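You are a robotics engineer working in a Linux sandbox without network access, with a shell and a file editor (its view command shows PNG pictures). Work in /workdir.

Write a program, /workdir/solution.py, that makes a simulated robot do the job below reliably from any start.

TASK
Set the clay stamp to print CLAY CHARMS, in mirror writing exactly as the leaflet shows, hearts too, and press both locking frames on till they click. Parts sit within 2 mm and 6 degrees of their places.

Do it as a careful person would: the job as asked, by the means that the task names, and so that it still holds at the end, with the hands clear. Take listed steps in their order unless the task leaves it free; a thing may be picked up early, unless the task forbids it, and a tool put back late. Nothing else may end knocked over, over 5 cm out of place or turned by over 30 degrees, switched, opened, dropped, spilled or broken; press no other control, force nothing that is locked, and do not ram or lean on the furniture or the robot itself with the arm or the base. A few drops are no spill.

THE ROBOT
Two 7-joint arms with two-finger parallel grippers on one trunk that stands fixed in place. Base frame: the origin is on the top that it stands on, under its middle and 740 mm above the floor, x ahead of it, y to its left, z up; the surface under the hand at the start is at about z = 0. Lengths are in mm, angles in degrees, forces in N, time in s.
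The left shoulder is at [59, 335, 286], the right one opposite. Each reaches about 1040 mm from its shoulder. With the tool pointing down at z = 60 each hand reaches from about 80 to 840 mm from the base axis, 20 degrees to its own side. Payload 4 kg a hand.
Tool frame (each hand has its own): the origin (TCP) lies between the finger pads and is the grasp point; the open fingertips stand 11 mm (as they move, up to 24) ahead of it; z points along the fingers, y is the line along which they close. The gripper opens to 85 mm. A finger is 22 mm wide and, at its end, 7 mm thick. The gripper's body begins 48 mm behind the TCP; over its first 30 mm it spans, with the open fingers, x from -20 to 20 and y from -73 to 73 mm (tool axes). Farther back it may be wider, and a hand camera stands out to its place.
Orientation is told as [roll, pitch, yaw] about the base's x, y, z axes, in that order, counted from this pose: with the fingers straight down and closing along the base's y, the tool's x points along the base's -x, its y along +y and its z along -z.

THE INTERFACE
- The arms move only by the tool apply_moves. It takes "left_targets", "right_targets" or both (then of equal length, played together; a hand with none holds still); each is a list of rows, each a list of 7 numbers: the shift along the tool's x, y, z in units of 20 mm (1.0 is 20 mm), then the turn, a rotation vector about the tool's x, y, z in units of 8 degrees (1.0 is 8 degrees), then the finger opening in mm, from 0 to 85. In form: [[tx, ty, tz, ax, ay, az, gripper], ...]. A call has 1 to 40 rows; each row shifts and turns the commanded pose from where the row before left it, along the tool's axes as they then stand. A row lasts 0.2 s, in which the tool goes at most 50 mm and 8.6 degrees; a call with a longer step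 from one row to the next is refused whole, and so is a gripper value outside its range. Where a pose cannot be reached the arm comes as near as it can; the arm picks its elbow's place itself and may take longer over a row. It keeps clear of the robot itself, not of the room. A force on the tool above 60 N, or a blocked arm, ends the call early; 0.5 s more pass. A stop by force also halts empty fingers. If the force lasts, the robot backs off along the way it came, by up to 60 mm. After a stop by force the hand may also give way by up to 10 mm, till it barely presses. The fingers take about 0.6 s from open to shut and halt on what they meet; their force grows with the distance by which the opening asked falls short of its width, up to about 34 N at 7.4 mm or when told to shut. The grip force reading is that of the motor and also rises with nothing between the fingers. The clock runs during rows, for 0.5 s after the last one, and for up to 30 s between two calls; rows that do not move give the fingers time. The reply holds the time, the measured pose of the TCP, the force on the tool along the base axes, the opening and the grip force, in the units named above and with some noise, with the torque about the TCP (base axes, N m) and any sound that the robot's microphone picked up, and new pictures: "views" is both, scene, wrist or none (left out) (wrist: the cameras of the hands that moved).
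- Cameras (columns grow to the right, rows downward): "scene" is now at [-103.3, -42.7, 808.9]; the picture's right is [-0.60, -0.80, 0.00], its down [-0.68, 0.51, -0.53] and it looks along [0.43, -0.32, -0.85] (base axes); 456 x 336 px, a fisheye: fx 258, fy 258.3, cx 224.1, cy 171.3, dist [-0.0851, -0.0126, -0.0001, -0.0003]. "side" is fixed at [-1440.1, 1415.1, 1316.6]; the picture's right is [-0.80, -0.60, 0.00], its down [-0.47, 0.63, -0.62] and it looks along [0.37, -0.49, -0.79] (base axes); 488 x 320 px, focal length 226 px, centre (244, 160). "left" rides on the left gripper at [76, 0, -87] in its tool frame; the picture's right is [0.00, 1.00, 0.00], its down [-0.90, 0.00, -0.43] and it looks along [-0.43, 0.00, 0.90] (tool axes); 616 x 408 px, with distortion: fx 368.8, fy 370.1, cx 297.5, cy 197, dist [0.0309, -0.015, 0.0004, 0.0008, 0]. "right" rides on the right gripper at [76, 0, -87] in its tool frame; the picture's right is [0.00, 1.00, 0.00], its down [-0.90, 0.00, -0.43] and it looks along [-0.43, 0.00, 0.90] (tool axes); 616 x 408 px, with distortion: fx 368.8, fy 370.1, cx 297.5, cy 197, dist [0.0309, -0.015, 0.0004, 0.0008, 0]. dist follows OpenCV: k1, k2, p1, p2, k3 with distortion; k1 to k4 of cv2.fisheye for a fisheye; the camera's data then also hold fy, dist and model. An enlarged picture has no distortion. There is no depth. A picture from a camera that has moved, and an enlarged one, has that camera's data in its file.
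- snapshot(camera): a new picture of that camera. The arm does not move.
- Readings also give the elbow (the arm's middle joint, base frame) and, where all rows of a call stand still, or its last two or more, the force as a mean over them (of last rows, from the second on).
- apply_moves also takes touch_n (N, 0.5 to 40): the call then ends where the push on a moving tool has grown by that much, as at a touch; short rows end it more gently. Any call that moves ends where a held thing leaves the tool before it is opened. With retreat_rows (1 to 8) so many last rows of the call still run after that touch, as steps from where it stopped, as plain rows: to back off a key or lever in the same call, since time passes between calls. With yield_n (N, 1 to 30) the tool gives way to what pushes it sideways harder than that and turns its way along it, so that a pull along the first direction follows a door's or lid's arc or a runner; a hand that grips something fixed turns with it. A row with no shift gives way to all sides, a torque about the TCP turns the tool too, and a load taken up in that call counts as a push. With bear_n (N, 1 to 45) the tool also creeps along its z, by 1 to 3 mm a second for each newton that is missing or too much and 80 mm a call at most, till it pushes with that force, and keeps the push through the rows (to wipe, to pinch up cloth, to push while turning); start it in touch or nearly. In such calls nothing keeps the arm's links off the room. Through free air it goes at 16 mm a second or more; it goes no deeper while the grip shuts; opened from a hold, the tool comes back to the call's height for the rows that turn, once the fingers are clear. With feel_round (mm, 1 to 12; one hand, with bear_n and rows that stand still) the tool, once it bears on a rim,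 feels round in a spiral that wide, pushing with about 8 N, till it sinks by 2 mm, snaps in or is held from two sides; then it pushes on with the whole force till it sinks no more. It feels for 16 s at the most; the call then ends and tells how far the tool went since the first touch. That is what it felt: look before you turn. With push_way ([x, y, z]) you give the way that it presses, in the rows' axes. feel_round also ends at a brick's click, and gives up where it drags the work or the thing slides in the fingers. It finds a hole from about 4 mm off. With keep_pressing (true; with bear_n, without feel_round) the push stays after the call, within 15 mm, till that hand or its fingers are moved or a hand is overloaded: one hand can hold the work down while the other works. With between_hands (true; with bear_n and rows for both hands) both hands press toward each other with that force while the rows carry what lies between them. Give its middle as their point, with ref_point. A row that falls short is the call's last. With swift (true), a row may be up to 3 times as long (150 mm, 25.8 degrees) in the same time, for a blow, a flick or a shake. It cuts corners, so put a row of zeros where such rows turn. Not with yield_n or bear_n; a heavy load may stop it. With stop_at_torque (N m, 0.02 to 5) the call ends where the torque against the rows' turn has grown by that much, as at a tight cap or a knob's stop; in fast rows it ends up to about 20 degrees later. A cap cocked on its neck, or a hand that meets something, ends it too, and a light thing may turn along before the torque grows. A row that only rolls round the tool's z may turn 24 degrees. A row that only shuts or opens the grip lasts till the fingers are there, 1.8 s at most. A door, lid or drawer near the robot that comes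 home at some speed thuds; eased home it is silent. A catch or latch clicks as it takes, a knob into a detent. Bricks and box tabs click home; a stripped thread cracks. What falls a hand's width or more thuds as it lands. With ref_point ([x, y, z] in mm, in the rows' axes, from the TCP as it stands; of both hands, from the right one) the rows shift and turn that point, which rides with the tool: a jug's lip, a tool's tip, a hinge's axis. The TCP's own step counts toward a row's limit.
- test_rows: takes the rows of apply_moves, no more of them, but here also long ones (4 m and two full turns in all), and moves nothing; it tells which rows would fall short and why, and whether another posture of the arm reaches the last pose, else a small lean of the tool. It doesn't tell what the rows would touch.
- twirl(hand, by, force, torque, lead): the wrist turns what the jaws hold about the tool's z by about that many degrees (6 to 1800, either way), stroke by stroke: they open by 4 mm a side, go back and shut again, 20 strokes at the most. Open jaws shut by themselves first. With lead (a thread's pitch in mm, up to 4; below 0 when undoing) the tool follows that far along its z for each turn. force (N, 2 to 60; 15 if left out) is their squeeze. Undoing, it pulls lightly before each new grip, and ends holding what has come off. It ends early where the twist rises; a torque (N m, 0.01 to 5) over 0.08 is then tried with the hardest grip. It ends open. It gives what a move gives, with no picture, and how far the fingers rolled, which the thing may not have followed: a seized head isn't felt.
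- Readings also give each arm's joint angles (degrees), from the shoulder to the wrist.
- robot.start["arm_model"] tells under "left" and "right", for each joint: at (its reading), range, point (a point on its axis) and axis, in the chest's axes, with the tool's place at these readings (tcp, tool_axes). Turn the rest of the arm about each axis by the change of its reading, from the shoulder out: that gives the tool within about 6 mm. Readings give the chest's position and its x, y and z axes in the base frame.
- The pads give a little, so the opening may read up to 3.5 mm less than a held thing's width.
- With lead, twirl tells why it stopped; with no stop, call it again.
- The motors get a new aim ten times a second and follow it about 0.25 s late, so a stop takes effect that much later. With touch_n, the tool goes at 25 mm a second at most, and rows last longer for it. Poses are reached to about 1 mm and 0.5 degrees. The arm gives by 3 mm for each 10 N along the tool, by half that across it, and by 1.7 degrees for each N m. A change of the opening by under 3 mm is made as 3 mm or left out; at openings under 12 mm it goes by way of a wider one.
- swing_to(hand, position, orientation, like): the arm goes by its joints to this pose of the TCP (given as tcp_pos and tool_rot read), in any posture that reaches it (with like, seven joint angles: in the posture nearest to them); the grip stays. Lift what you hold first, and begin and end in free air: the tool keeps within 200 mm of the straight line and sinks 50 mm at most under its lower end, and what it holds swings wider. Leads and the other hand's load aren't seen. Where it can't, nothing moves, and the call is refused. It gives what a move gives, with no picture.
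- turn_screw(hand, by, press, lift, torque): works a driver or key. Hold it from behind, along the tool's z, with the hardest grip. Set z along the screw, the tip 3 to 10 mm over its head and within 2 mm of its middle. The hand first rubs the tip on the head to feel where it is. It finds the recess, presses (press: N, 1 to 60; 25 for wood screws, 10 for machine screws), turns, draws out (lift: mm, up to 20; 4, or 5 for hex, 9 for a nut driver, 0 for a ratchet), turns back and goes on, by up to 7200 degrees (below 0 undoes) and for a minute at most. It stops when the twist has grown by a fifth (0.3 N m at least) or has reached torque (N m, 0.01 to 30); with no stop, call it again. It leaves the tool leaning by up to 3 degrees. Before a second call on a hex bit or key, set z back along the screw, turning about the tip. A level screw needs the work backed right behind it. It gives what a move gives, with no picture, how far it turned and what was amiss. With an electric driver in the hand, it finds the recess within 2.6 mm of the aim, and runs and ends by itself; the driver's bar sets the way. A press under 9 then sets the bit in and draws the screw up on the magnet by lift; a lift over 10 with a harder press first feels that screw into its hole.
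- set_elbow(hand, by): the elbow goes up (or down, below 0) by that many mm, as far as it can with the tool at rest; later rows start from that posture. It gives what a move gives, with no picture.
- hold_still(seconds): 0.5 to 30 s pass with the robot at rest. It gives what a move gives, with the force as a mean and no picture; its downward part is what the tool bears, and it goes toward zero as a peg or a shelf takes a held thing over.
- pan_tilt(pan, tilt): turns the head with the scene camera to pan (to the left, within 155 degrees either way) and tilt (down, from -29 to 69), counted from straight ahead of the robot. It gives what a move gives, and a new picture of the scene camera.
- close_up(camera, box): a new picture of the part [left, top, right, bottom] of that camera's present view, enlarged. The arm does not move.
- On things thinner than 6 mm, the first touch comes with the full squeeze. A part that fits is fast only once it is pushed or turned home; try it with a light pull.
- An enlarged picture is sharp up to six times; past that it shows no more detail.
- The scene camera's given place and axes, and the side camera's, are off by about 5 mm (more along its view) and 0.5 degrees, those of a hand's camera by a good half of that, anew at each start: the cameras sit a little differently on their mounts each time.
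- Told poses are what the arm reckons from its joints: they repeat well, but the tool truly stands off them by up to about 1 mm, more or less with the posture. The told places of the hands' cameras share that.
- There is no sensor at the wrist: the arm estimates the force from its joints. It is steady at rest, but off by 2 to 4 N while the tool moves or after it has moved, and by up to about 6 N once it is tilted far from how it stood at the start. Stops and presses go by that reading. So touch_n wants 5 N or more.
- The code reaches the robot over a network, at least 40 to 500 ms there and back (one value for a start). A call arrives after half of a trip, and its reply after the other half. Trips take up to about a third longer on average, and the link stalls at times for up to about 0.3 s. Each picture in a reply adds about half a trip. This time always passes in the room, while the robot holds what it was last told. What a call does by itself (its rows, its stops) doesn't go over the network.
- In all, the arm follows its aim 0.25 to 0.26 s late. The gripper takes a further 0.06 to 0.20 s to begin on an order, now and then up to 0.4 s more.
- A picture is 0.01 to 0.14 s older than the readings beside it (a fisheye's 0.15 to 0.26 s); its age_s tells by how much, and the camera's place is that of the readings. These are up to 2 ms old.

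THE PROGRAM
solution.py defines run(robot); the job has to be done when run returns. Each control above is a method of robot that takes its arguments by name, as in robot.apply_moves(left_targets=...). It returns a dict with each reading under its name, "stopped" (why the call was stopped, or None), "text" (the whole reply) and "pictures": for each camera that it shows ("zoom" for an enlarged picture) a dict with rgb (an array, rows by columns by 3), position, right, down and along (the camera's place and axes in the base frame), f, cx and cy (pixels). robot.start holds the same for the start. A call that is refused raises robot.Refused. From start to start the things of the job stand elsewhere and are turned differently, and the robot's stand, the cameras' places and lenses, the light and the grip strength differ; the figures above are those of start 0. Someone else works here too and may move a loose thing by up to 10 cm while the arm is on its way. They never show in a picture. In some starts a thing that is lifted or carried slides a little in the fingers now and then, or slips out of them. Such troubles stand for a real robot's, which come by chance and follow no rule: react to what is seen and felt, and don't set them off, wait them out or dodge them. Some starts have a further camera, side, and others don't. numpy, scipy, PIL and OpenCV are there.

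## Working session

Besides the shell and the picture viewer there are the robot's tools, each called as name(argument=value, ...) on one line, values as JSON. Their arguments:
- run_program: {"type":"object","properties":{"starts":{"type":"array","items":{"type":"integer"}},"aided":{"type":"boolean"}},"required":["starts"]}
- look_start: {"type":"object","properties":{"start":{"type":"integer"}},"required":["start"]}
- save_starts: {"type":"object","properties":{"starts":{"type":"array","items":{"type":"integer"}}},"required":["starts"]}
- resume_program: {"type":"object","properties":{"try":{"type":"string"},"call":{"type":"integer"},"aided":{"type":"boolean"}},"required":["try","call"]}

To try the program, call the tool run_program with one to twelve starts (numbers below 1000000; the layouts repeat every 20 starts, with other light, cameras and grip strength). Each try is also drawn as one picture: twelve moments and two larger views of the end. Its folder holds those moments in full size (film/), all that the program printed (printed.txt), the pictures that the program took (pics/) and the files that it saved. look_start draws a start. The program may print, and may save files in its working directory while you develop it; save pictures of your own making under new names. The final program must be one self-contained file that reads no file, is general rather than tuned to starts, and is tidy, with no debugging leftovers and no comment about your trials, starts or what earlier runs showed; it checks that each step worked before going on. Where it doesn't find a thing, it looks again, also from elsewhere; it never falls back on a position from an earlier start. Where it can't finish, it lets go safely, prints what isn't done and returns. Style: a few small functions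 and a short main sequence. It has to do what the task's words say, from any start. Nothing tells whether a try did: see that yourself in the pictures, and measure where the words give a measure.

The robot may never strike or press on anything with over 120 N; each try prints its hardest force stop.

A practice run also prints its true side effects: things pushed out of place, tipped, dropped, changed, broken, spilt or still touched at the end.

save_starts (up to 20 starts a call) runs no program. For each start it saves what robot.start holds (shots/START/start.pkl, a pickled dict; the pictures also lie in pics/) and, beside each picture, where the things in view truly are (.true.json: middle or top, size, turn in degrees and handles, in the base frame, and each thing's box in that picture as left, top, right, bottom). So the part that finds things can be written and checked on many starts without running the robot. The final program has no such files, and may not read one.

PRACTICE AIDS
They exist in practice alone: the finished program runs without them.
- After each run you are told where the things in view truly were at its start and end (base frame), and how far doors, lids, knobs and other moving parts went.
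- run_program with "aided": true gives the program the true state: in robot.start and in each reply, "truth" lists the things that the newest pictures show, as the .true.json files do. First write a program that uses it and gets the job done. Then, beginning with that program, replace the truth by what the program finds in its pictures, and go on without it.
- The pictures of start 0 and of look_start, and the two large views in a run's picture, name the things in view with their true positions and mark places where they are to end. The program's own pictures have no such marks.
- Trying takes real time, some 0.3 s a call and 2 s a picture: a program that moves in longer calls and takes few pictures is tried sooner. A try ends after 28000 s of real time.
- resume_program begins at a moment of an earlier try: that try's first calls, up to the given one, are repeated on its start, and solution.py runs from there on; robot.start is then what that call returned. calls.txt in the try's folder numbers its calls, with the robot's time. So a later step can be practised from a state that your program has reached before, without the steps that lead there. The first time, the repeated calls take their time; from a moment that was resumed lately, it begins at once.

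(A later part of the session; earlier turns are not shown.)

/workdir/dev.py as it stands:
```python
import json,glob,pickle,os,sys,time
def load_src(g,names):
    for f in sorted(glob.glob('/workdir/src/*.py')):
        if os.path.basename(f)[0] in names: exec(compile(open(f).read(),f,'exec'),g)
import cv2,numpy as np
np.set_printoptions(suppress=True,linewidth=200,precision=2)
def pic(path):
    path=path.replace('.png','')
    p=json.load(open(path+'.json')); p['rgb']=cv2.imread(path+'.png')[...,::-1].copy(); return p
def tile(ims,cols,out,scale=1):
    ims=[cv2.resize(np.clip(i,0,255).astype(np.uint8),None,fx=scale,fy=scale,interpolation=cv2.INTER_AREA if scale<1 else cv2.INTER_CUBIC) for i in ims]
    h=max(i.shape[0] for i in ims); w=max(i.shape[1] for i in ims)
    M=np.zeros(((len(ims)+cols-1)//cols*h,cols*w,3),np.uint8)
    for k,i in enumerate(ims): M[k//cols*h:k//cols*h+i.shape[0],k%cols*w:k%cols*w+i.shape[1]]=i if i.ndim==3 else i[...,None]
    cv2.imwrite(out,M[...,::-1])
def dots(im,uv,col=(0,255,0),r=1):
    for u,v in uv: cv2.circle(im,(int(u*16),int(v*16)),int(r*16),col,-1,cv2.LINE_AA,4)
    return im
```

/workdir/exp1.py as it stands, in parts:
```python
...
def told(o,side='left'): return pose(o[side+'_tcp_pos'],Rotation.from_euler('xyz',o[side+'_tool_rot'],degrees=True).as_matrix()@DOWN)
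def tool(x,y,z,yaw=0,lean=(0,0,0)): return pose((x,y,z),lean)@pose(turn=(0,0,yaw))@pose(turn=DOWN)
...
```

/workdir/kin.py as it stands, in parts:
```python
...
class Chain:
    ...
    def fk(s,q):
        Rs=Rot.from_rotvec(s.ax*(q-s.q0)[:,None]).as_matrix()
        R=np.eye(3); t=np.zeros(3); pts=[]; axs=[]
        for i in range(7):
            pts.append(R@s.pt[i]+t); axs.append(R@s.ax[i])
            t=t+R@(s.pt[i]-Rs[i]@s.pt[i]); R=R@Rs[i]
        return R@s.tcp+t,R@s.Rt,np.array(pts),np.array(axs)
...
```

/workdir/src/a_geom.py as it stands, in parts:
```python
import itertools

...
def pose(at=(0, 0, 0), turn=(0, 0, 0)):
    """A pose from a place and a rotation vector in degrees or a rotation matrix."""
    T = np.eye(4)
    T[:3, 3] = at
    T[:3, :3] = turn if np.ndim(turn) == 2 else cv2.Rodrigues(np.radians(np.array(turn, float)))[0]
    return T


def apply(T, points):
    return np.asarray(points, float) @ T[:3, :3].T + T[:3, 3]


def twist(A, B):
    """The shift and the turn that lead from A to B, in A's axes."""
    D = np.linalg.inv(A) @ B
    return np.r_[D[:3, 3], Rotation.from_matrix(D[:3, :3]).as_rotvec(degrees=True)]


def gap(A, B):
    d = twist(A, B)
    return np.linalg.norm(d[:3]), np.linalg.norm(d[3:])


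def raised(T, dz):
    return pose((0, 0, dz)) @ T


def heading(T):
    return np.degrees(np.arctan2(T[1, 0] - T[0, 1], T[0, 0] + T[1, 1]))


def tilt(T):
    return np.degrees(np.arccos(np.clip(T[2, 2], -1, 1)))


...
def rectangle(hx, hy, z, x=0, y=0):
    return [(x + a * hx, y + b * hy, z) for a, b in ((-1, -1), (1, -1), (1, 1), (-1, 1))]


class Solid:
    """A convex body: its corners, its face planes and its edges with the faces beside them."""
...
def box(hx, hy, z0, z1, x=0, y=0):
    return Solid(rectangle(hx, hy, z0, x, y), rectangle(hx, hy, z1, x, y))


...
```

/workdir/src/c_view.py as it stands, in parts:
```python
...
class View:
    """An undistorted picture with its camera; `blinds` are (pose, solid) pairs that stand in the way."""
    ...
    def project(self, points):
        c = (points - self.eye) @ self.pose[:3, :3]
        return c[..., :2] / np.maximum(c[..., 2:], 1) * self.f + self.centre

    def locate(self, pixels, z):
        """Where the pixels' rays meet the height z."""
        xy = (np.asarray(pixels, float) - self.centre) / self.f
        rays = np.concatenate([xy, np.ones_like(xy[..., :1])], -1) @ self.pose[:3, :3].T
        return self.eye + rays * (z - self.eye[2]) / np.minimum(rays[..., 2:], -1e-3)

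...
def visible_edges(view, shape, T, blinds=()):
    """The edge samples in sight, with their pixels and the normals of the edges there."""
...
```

View /workdir/m1.png

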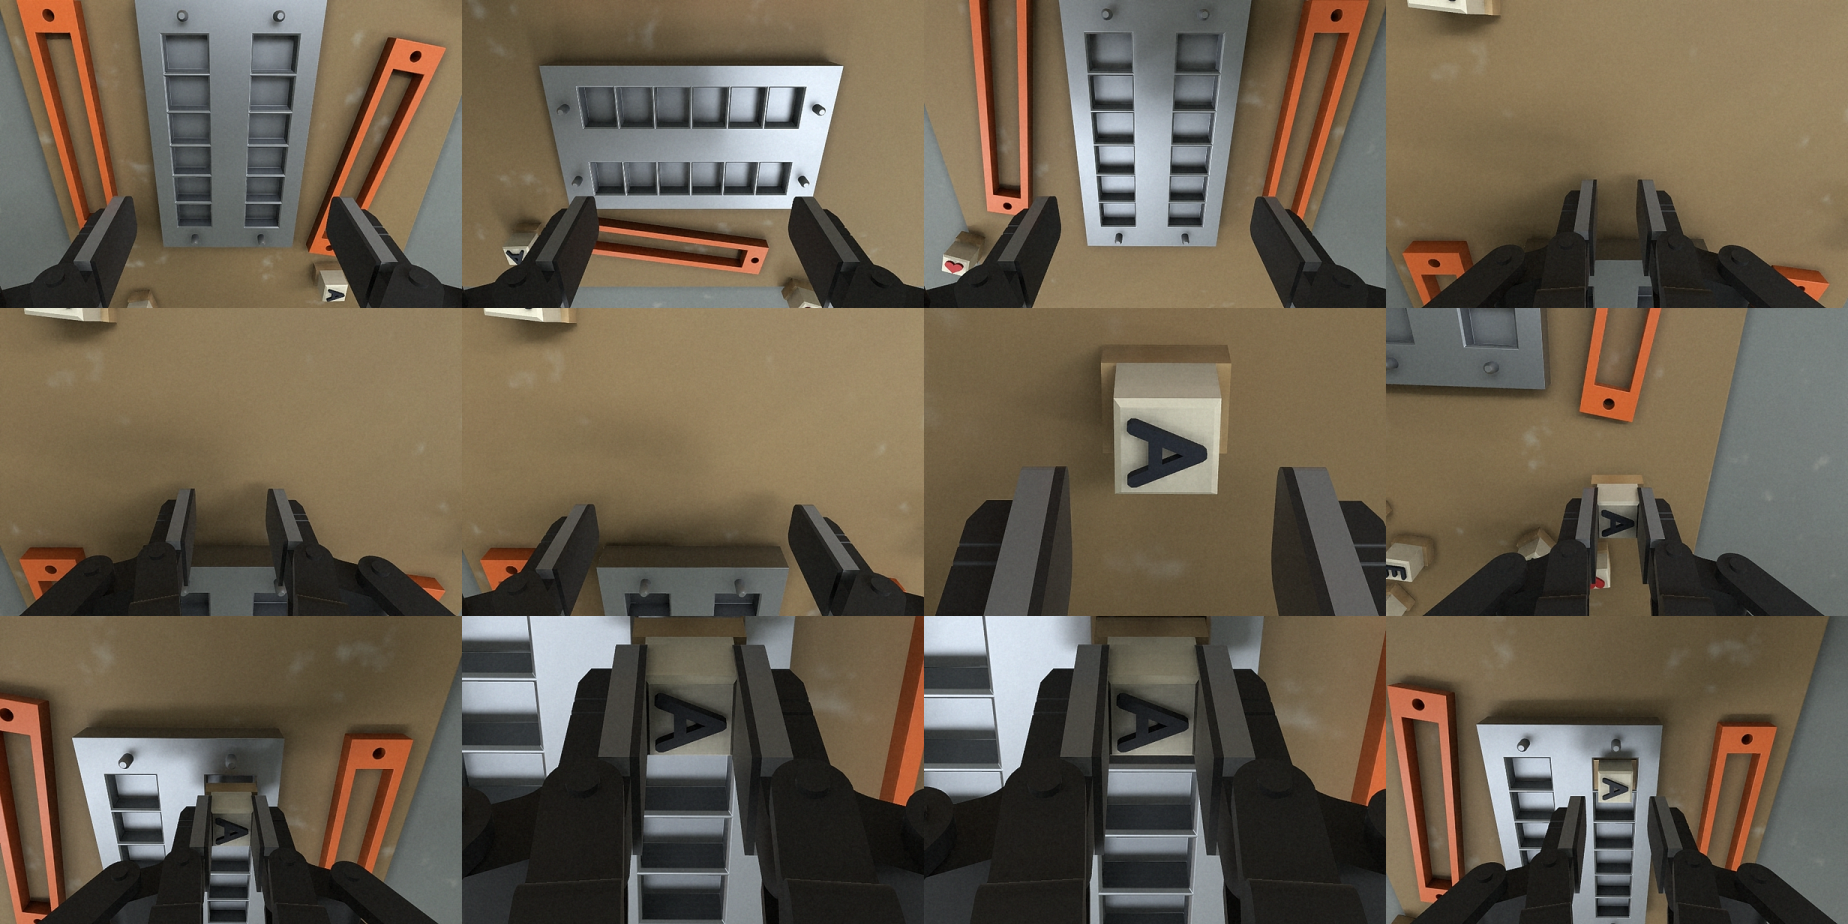

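```bash
cd /workdir; cat base.py kin.py > t1.py; cat >> t1.py <<'E'
import pickle
st=pickle.load(open('shots/0/start.pkl','rb')); K=Chain(st,'left')
a=np.radians([32.7, 40.1, -30.5, 98.3, 45.3, 46.6, 92.0]); b=np.radians([80.2, 61.6, 58.1, 74.5, -52.5, 68.9, -170.2])
print([K.fk(a+(b-a)*t)[0].round().tolist() for t in np.linspace(0,1,11)])
E
python3 t1.py; cat > t5.py <<'E'
from dev import *
load_src(globals(),'abc')
P='runs/006_start0/pics/'
I=np.eye(4); T0=pose((470,-40,9)); obs=[]
for n in ['005','009','012']:
    v=View(pic(P+n+'_zoom'),I)
    T,q=fit([v],PLATE,T0,[8,6,4,3,2],free=(50,50,3,.3,.3,3)); T,q=fit([v],PLATE,T,[1.5,1,1,.7,.7]); print(twist(T0,T),q)
    obs.append((v.told,np.linalg.inv(v.told)@T))
def res(x):
    M=pose(x[:3],x[3:6]); Pl=pose((x[6],x[7],9),(0,0,x[8]))
    return np.concatenate([twist(Pl,t@M@c)/[.3,.3,.3,.15,.15,.15] for t,c in obs]+[x[:6]/[3,3,3,.4,.4,.4]])
r=least_squares(res,np.r_[np.zeros(6),470,-40,0]); print(r.x,r.fun)
M=pose(r.x[:3],r.x[3:6]); M0=np.load('M0.npy'); print(twist(I,M0))
CAM=pose((76,0,-87),np.array([[0,1,0],[-0.9026,0,-0.4303],[-0.4303,0,0.9026]]).T)
v=View(pic(P+'049_zoom'),M); T,q=fit([v],STAMP,pose((605,52,9),(0,0,2)),[2,1.5,1,.7,.5,.4]); print('A',T[:3,3],heading(T),tilt(T),q)
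G=np.linalg.inv(pose((604.3,52.7,46.7),(0,0,2))@pose(turn=(0,180,0)))@T
ims=[]
for n in ['053','057','058','062','065']:
    v=View(pic(P+n+'_zoom'),M); tool=v.told@np.linalg.inv(CAM)
    w=19 if n!='065' else 30
    bl=[(tool,box(11,3.5,-14,24.5,0,s*(w/2+3.5))) for s in (-1,1)]
    S0=tool@G if n!='065' else pose((528.75,-66,17),(0,0,180))
    S,q=fit([v],STAMP,S0,[2,1.5,1,.7,.5,.4],free=(3,3,3,3,3,3),blinds=[(tool,box(11,3.5,-14,24.5,0,s*(w/2+4.5))) for s in (-1,1)])
    Pl,q2=fit([v],PLATE,T0,[3,2,1.5,1,.7,.5],free=(5,5,2,.3,.3,3),blinds=bl+[(S,STAMP_BULK)])
    print(n,'in hand',twist(S0,S),round(q,2),'plate',twist(T0,Pl),round(q2,2),'to pocket',twist(Pl@pose((58.75,-26,8),(0,0,180)),S))
    im=v.rgb.astype(np.uint8).copy(); dots(im,visible_edges(v,STAMP,S)[1]); dots(im,visible_edges(v,PLATE,Pl,bl)[1],(255,0,0))
    for T_,b in bl:
        for e in b.edges: cv2.line(im,*[tuple(int(x) for x in v.project(apply(T_,p))) for p in e],(255,255,0),1)
    ims.append(im)
tile(ims[1:],2,'m1.png',1.4)
E
python3 t5.py
```

```text
[[424.0, -40.0, 105.0], [418.0, -16.0, 78.0], [410.0, 2.0, 58.0], [403.0, 12.0, 43.0], [398.0, 13.0, 33.0], [396.0, 7.0, 28.0], [398.0, -9.0, 25.0], [403.0, -32.0, 27.0], [410.0, -64.0, 34.0], [416.0, -103.0, 47.0], [419.0, -150.0, 66.0]]
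[ 2.82  4.67 -1.08  0.73 -0.2  -0.12] 0.7607890367507935
[-3.16  3.34 -1.07  0.27  0.07 -0.14] 0.7738981246948242
[-2.57 -3.01 -1.21  0.14  0.02 -0.14] 0.7279418706893921
[ -2.86  -1.32  -2.13   0.16  -0.23  -0.02 470.26 -39.22  -0.21] [-0.25  0.65  0.13  3.4  -0.27  0.1   0.89 -0.32  0.13  0.75 -0.96 -0.06 -0.64 -0.34 -0.31  2.39 -0.95 -0.05 -0.95 -0.44 -0.71  0.41 -0.58 -0.06]
[-3.76 -1.02 -2.27  0.17  0.04 -0.32]
A [604.59  53.09   9.64] 1.6388090724141557 0.19064791575438175 0.8844721913337708
053 in hand [ 0.27 -0.16  0.4   0.05 -0.33  0.28] 0.73 plate [-0.27  1.52  0.81 -0.01 -0.02 -0.06] 0.8 to pocket [ -76.75 -117.83   36.79   -0.57    0.09 -178.08]
057 in hand [ 0.36 -0.12  0.1  -0.04 -0.06  0.33] 0.74 plate [ 0.32  0.74  0.34  0.03  0.02 -0.03] 0.63 to pocket [ 0.67  0.06 14.   -0.17  0.22  0.22]
058 in hand [ 0.12 -0.13  0.38  0.19 -0.19  0.38] 0.7 plate [ 0.    1.28 -0.   -0.   -0.01 -0.22] 0.51 to pocket [ 0.01  0.41 14.56  0.02  0.06  0.46]
062 in hand [-0.08 -0.25  0.84 -0.05 -0.38  0.19] 0.74 plate [ 0.    1.19  0.22 -0.01 -0.04 -0.32] 0.61 to pocket [-0.98  0.02  8.47 -0.15 -0.01  0.35]
065 in hand [ 0.15 -0.85  0.53  0.05 -0.98 -0.21] 0.68 plate [ 0.44  0.87  0.06  0.06 -0.1  -0.13] 0.62 to pocket [ 0.51 -0.12  0.41  0.11 -1.08 -0.09]
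```

View /workdir/m1.png

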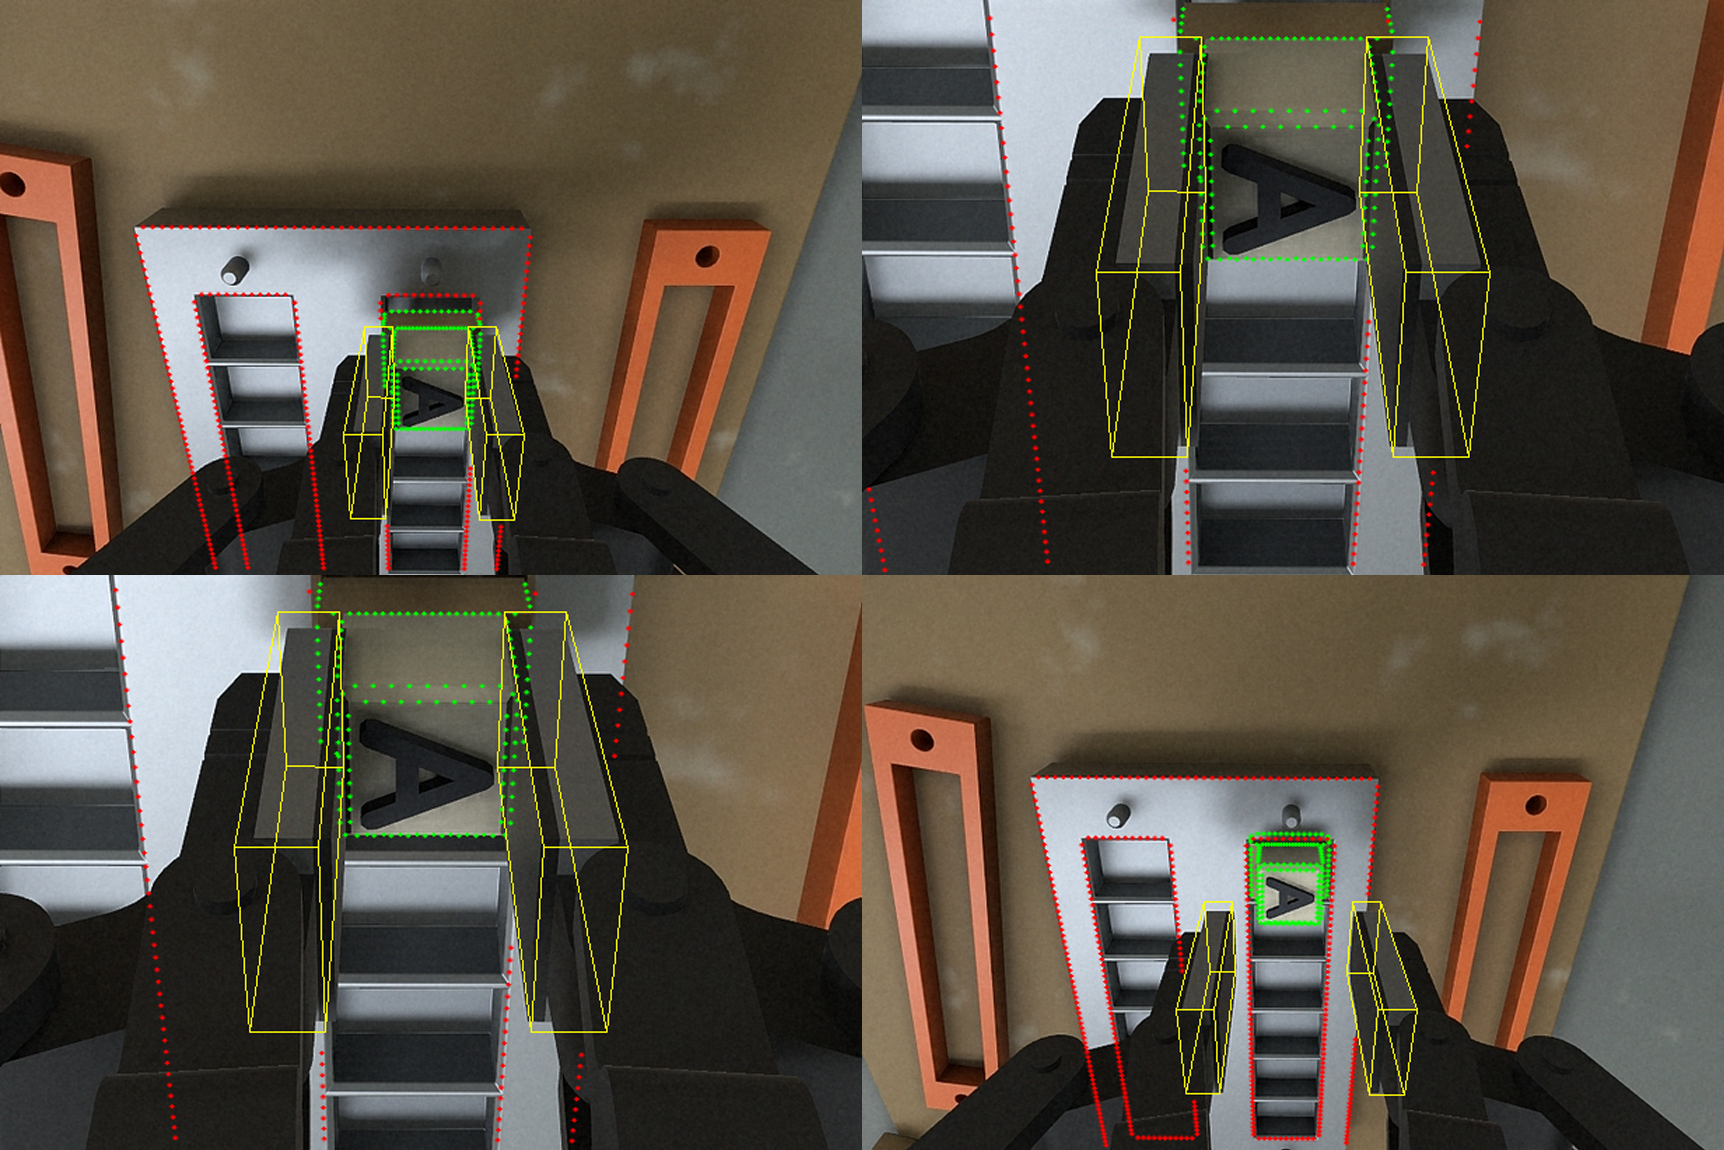

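```bash
cd /workdir; cat > src/d_hand.py <<'E'


# ---------------------------------------------------------------- the working (left) hand

DOWN = pose(turn=(0, 180, 0))
CAMERA = pose((76, 0, -87), (0, -25.5, 0)) @ pose(turn=(0, 0, 90))
SHOULDER, UPPER_ARM, FOREARM, WRIST = np.array([59.0, 335.0, 286.0]), 421.0, 314.5, 309.5
NEAREST, FARTHEST = 268.0, 724.0
CLEAR_Z = 58.0


class Trouble(Exception):
    """A step did not go as planned."""


def tip(opening):
    """How far the fingertips stand ahead of the TCP."""
    return 11.4 + 54.3 * (np.sqrt(1 - ((opening / 2 - 5) / 57.15) ** 2) - 0.755)


@functools.lru_cache(None)
def finger_solids(opening):
    z, y, solids = tip(opening), opening / 2, []
    for s in (-1, 1):
        solids += [box(11, 3.5, z - 38, z, 0, s * (y + 3.5)),
                   Solid(rectangle(7, 2, z - 11, 0, s * (y + 8)), rectangle(8, 6, z - 18, 0, s * (y + 10)),
                         rectangle(8, 9, z - 40, 0, s * (y + 11))),
                   Solid(rectangle(19, 7, z - 41, 0, s * (y + 8)), rectangle(20, 12, -68, 0, s * 15)),
                   Solid(rectangle(14, 7, z - 26, 0, s * (y + 18)), rectangle(14, 12, z - 70, 0, s * (y * 0.4 + 46)))]
    return solids


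HAND_BODY = [box(20, 73, -80, -48), box(40, 60, -150, -78), box(47, 47, -350, -150),
             Solid(rectangle(26, 26, -72, 76), rectangle(45, 26, -130, 60))]


def hand_solids(opening):
    return finger_solids(round(opening)) + HAND_BODY


def hand_corners(opening):
    return np.concatenate([solid.corners for solid in hand_solids(opening)])


def posture(T):
    """The arm's joint angles for a tool pose, with the elbow up."""
    wrist = apply(T, (0, 0, -WRIST)) - SHOULDER
    d = np.clip(np.linalg.norm(wrist), 120, UPPER_ARM + FOREARM - 1)
    azimuth, rise = np.arctan2(wrist[1], wrist[0]), np.arctan2(wrist[2], np.hypot(*wrist[:2]))
    q2 = np.pi / 2 - rise - np.arccos((UPPER_ARM ** 2 + d ** 2 - FOREARM ** 2) / (2 * UPPER_ARM * d))
    q4 = np.arccos((d ** 2 - UPPER_ARM ** 2 - FOREARM ** 2) / (2 * UPPER_ARM * FOREARM))
    forearm = pose(turn=(0, 0, np.degrees(azimuth))) @ pose(turn=(0, np.degrees(q2 + q4), 0))
    R = forearm[:3, :3].T @ T[:3, :3]
    q5, q6, q7 = -np.arctan2(R[1, 2], R[0, 2]), np.arccos(np.clip(R[2, 2], -1, 1)), np.arctan2(-R[2, 1], R[2, 0])
    return np.degrees([-azimuth, q2, 0, q4, q5, q6, q7])


def reachable(T):
    """Whether the arm holds this pose with room in every joint."""
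    if not NEAREST <= np.linalg.norm(apply(T, (0, 0, -WRIST)) - SHOULDER) <= FARTHEST:
        return False
    q = posture(T)
    return abs(q[4]) < 110 and 16 < q[5] < 108 and abs(q[6]) < 160


def pulled_in(T):
    """The pose, shifted level with the table till the wrist is within the arm's range."""
    wrist = apply(T, (0, 0, -WRIST)) - SHOULDER
    radius = np.hypot(*wrist[:2])
    low, high = (np.sqrt(max(r ** 2 - wrist[2] ** 2, 1)) for r in (NEAREST, FARTHEST))
    return pose((*(wrist[:2] * (np.clip(radius, low, high) / radius - 1)), 0)) @ T


def lean_and_spin(T):
    """A tool's orientation as a spin about the vertical, followed by a lean."""
    R = T @ DOWN
    spin = heading(R)
    return twist(np.eye(4), R @ pose(turn=(0, 0, -spin)))[3:], spin


def tool_pose(at, spin, lean=(0, 0, 0)):
    return pose(at, lean) @ pose(turn=(0, 0, spin)) @ DOWN


def line(start, goal, step=40.0):
    """Poses along the straight way, each a row apart."""
    d = twist(start, goal)
    n = int(max(1, np.ceil(np.linalg.norm(d[:3]) / step), np.ceil(np.linalg.norm(d[3:]) / 8)))
    return [start @ pose(d[:3] * i / n, d[3:] * i / n) for i in range(1, n + 1)]


def told_pose(reply, side):
    turn = Rotation.from_euler("xyz", reply[side + "_tool_rot"], degrees=True).as_matrix()
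    return pose(reply[side + "_tcp_pos"], turn) @ DOWN


def told_angles(T):
    return Rotation.from_matrix((T @ DOWN)[:3, :3]).as_euler("xyz", degrees=True).tolist()


class Hand:
    """Moves the left hand, keeps its readings and takes its pictures."""

    def __init__(self, robot):
        self.robot, self.mount, self.opening = robot, np.eye(4), 85.0
        self.load = np.zeros((0, 3))
        self.read(robot.start)
        self.aim = self.tool

    def read(self, reply):
        self.reply, self.tool, self.stopped = reply, told_pose(reply, "left"), reply["stopped"]
        self.width, self.force = reply["left_grip_width"], np.array(reply["left_ft_force"])

    def follow(self, path, still=0, **options):
        """Plays the poses as rows. Returns whether the last one was reached."""
        path = list(path)
        path += [path[-1] if path else self.aim] * still
        for first in range(0, len(path), 40):
            rows = []
            for T in path[first:first + 40]:
                rows.append([*(twist(self.aim, T) / (20, 20, 20, 8, 8, 8)).tolist(), float(self.opening)])
                self.aim = T
            self.read(self.robot.apply_moves(left_targets=rows, views="none", **options))
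            if self.stopped or "out of reach" in self.reply["text"]:
                self.aim = self.tool
                return False
        return True

    def must_follow(self, path, still=0):
        if not self.follow(path, still):
            raise Trouble(self.stopped or "a pose was out of reach")

    def grip(self, opening):
        """Sets the fingers and waits till they are there."""
        self.opening = opening
        self.follow([], still=2)

    def lifted(self, T):
        """The pose, raised till the hand and its load pass over everything on the table."""
        lowest = apply(T, np.concatenate([hand_corners(max(self.opening, 19)), self.load]))[:, 2].min()
        return raised(T, max(0, CLEAR_Z - lowest))

    def route(self, goal):
        """Up, across and down to the goal, spinning the way that the last joint allows."""
        start, end = self.lifted(self.aim), self.lifted(goal)
        (lean0, spin0), (lean1, spin1) = lean_and_spin(start), lean_and_spin(end)
        q0, q1 = posture(start), posture(end)
        q0[6] += 360 * round((self.reply["left_joint angles"][6] - q0[6]) / 360)
        spin1 += 360 * round((spin0 + q0[6] - q1[6] + q0[0] - q1[0] - spin1) / 360)
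        turn = np.hypot(spin1 - spin0, np.linalg.norm(lean1 - lean0))
        n = int(max(1, np.ceil(gap(start, end)[0] / 42), np.ceil(turn / 7.8)))
        path = line(self.aim, pulled_in(start), 25) if gap(self.aim, start)[0] > 1 else [self.aim]
        for t in [*(np.arange(1, n) / n), 1 - 0.3 / n, 1]:
            at = start[:3, 3] * (1 - t) + end[:3, 3] * t
            T = tool_pose(at, spin0 * (1 - t) + spin1 * t, lean0 * (1 - t) + lean1 * t)
            path += line(path[-1], pulled_in(self.lifted(T)), 48)
        return path + line(path[-1], goal, 25)

    def travel(self, goal, opening=None):
        if opening is not None:
            self.opening = opening
        self.must_follow(self.route(goal))

    def look(self, at=None, half=None):
        """A picture from the hand: all of its view, or `half` mm around a point."""
        left, top, right, bottom = 0, 0, 616, 408
        if at is not None:
            own = self.robot.start["pictures"]["left"]
            c = apply(np.linalg.inv(self.tool @ CAMERA @ self.mount), at)
            depth = max(c[2], 50)
            h = np.clip(half * own["f"] / depth, 35, 204)
            u = np.clip(own["cx"] + own["f"] * c[0] / depth, 1.5 * h, right - 1.5 * h)
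            v = np.clip(own["cy"] + own["f"] * c[1] / depth, h, bottom - h)
            left, top, right, bottom = (int(round(x)) for x in (u - 1.5 * h, v - h, u + 1.5 * h, v + h))
        picture = self.robot.close_up(camera="left", box=[left, top, right, bottom])["pictures"]["zoom"]
        view = View(picture, self.mount)
        view.tool = view.told @ np.linalg.inv(CAMERA)
        view.blinds = [(view.tool, solid) for solid in finger_solids(round(self.width))]
        return view


def park_right_arm(robot):
    """Raises the right hand high above the work, turning the elbow no farther outward."""
    reply, here = robot.start, told_pose(robot.start, "right")
    if here[1, 3] < -240:
        path = [here] + line(here, pose((0, -220 - here[1, 3], 30)) @ here, 25)
        rows = [[*(twist(a, b) / (20, 20, 20, 8, 8, 8)).tolist(), 85.0] for a, b in zip(path, path[1:])]
        reply = robot.apply_moves(right_targets=rows, views="none")
    model = robot.start["arm_model"]["right"]
    joints = [0.0, 8.0, -12.0, 35.0, 0.0, 50.0, reply["right_joint angles"][6]]
    T = pose(robot.start["chest position"], np.array(robot.start["chest axes"]).T)
    for angle, at, point, axis in zip(joints, model["at"], model["point"], model["axis"]):
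        T = T @ pose(point, np.multiply(axis, angle - at)) @ pose(np.negative(point))
    T = T @ pose(model["tcp"], np.array(model["tool_axes"]).T)
    robot.swing_to(hand="right", position=T[:3, 3].tolist(), orientation=told_angles(T), like=joints)
E
sed -i 's/^import itertools/import functools\nimport itertools/' src/a_geom.py
cat > t6.py <<'E'
from dev import *
load_src(globals(),'abcd')
print(CAMERA)
for T,q in [(tool_pose((470,-40,110),90),[37.8, 43.9, -7.4, 79.5, 6.1, 57.1, 43.4]),(tool_pose((528.8,-65.2,90),180),[38.9, 52.3, -2.5, 65.0, 2.3, 62.6, -41.9]),(pose((743.3,4.3,300.7),Rotation.from_euler('xyz',[0,-49.4,-88.5],degrees=True).as_matrix())@DOWN,[6.0, 61.6, -7.4, 26.0, -42.2, 83.5, -99.0])]:
    print(posture(T),q)
M=pose((-3.2,-1.2,-2.2),(.16,-.1,-.1)); ims=[]
for n,w in (('057',19),('040',34),('046',85),('058',19)):
    v=View(pic('runs/006_start0/pics/'+n+'_zoom'),M); tool=v.told@np.linalg.inv(CAMERA); im=np.clip(v.rgb*1.8,0,255).astype(np.uint8).copy()
    for b in finger_solids(w)[:4]:
        for e in b.edges: cv2.line(im,*[tuple(int(x) for x in v.project(apply(tool,p))) for p in e],(255,255,0),1)
    ims.append(im)
tile(ims,2,'m1.png',1.2)
v=View(pic('runs/005_start0/pics/028_left'),M)
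print(v.locate([(60,10),(150,95),(210,98),(280,50)],0), v.locate([(155,78),(295,10),(60,0)],60),v.locate([(155,78),(295,10),(60,0)],80))
E
python3 t6.py
```

```text
[[  0.    -0.9   -0.43  76.  ]
 [  1.     0.     0.     0.  ]
 [  0.    -0.43   0.9  -87.  ]
 [  0.     0.     0.     1.  ]]
[42.38 43.87  0.   78.85 -0.   57.28 47.62] [37.8, 43.9, -7.4, 79.5, 6.1, 57.1, 43.4]
[ 40.43  52.9    0.    63.63   0.    63.47 -40.43] [38.9, 52.3, -2.5, 65.0, 2.3, 62.6, -41.9]
[  8.04  61.74   0.    25.2   48.75  84.78 -98.56] [6.0, 61.6, -7.4, 26.0, -42.2, 83.5, -99.0]
[[-42.55 -53.64   0.  ]
 [ 24.68 -41.93   0.  ]
 [ 45.75 -16.52   0.  ]
 [ 47.64  30.04   0.  ]] [[ 48.45 -27.19  60.  ]
 [ 59.79  31.83  60.  ]
 [  2.19 -38.59  60.  ]] [[ 58.33 -24.88  80.  ]
 [ 68.07  25.84  80.  ]
 [ 18.57 -34.67  80.  ]]
```

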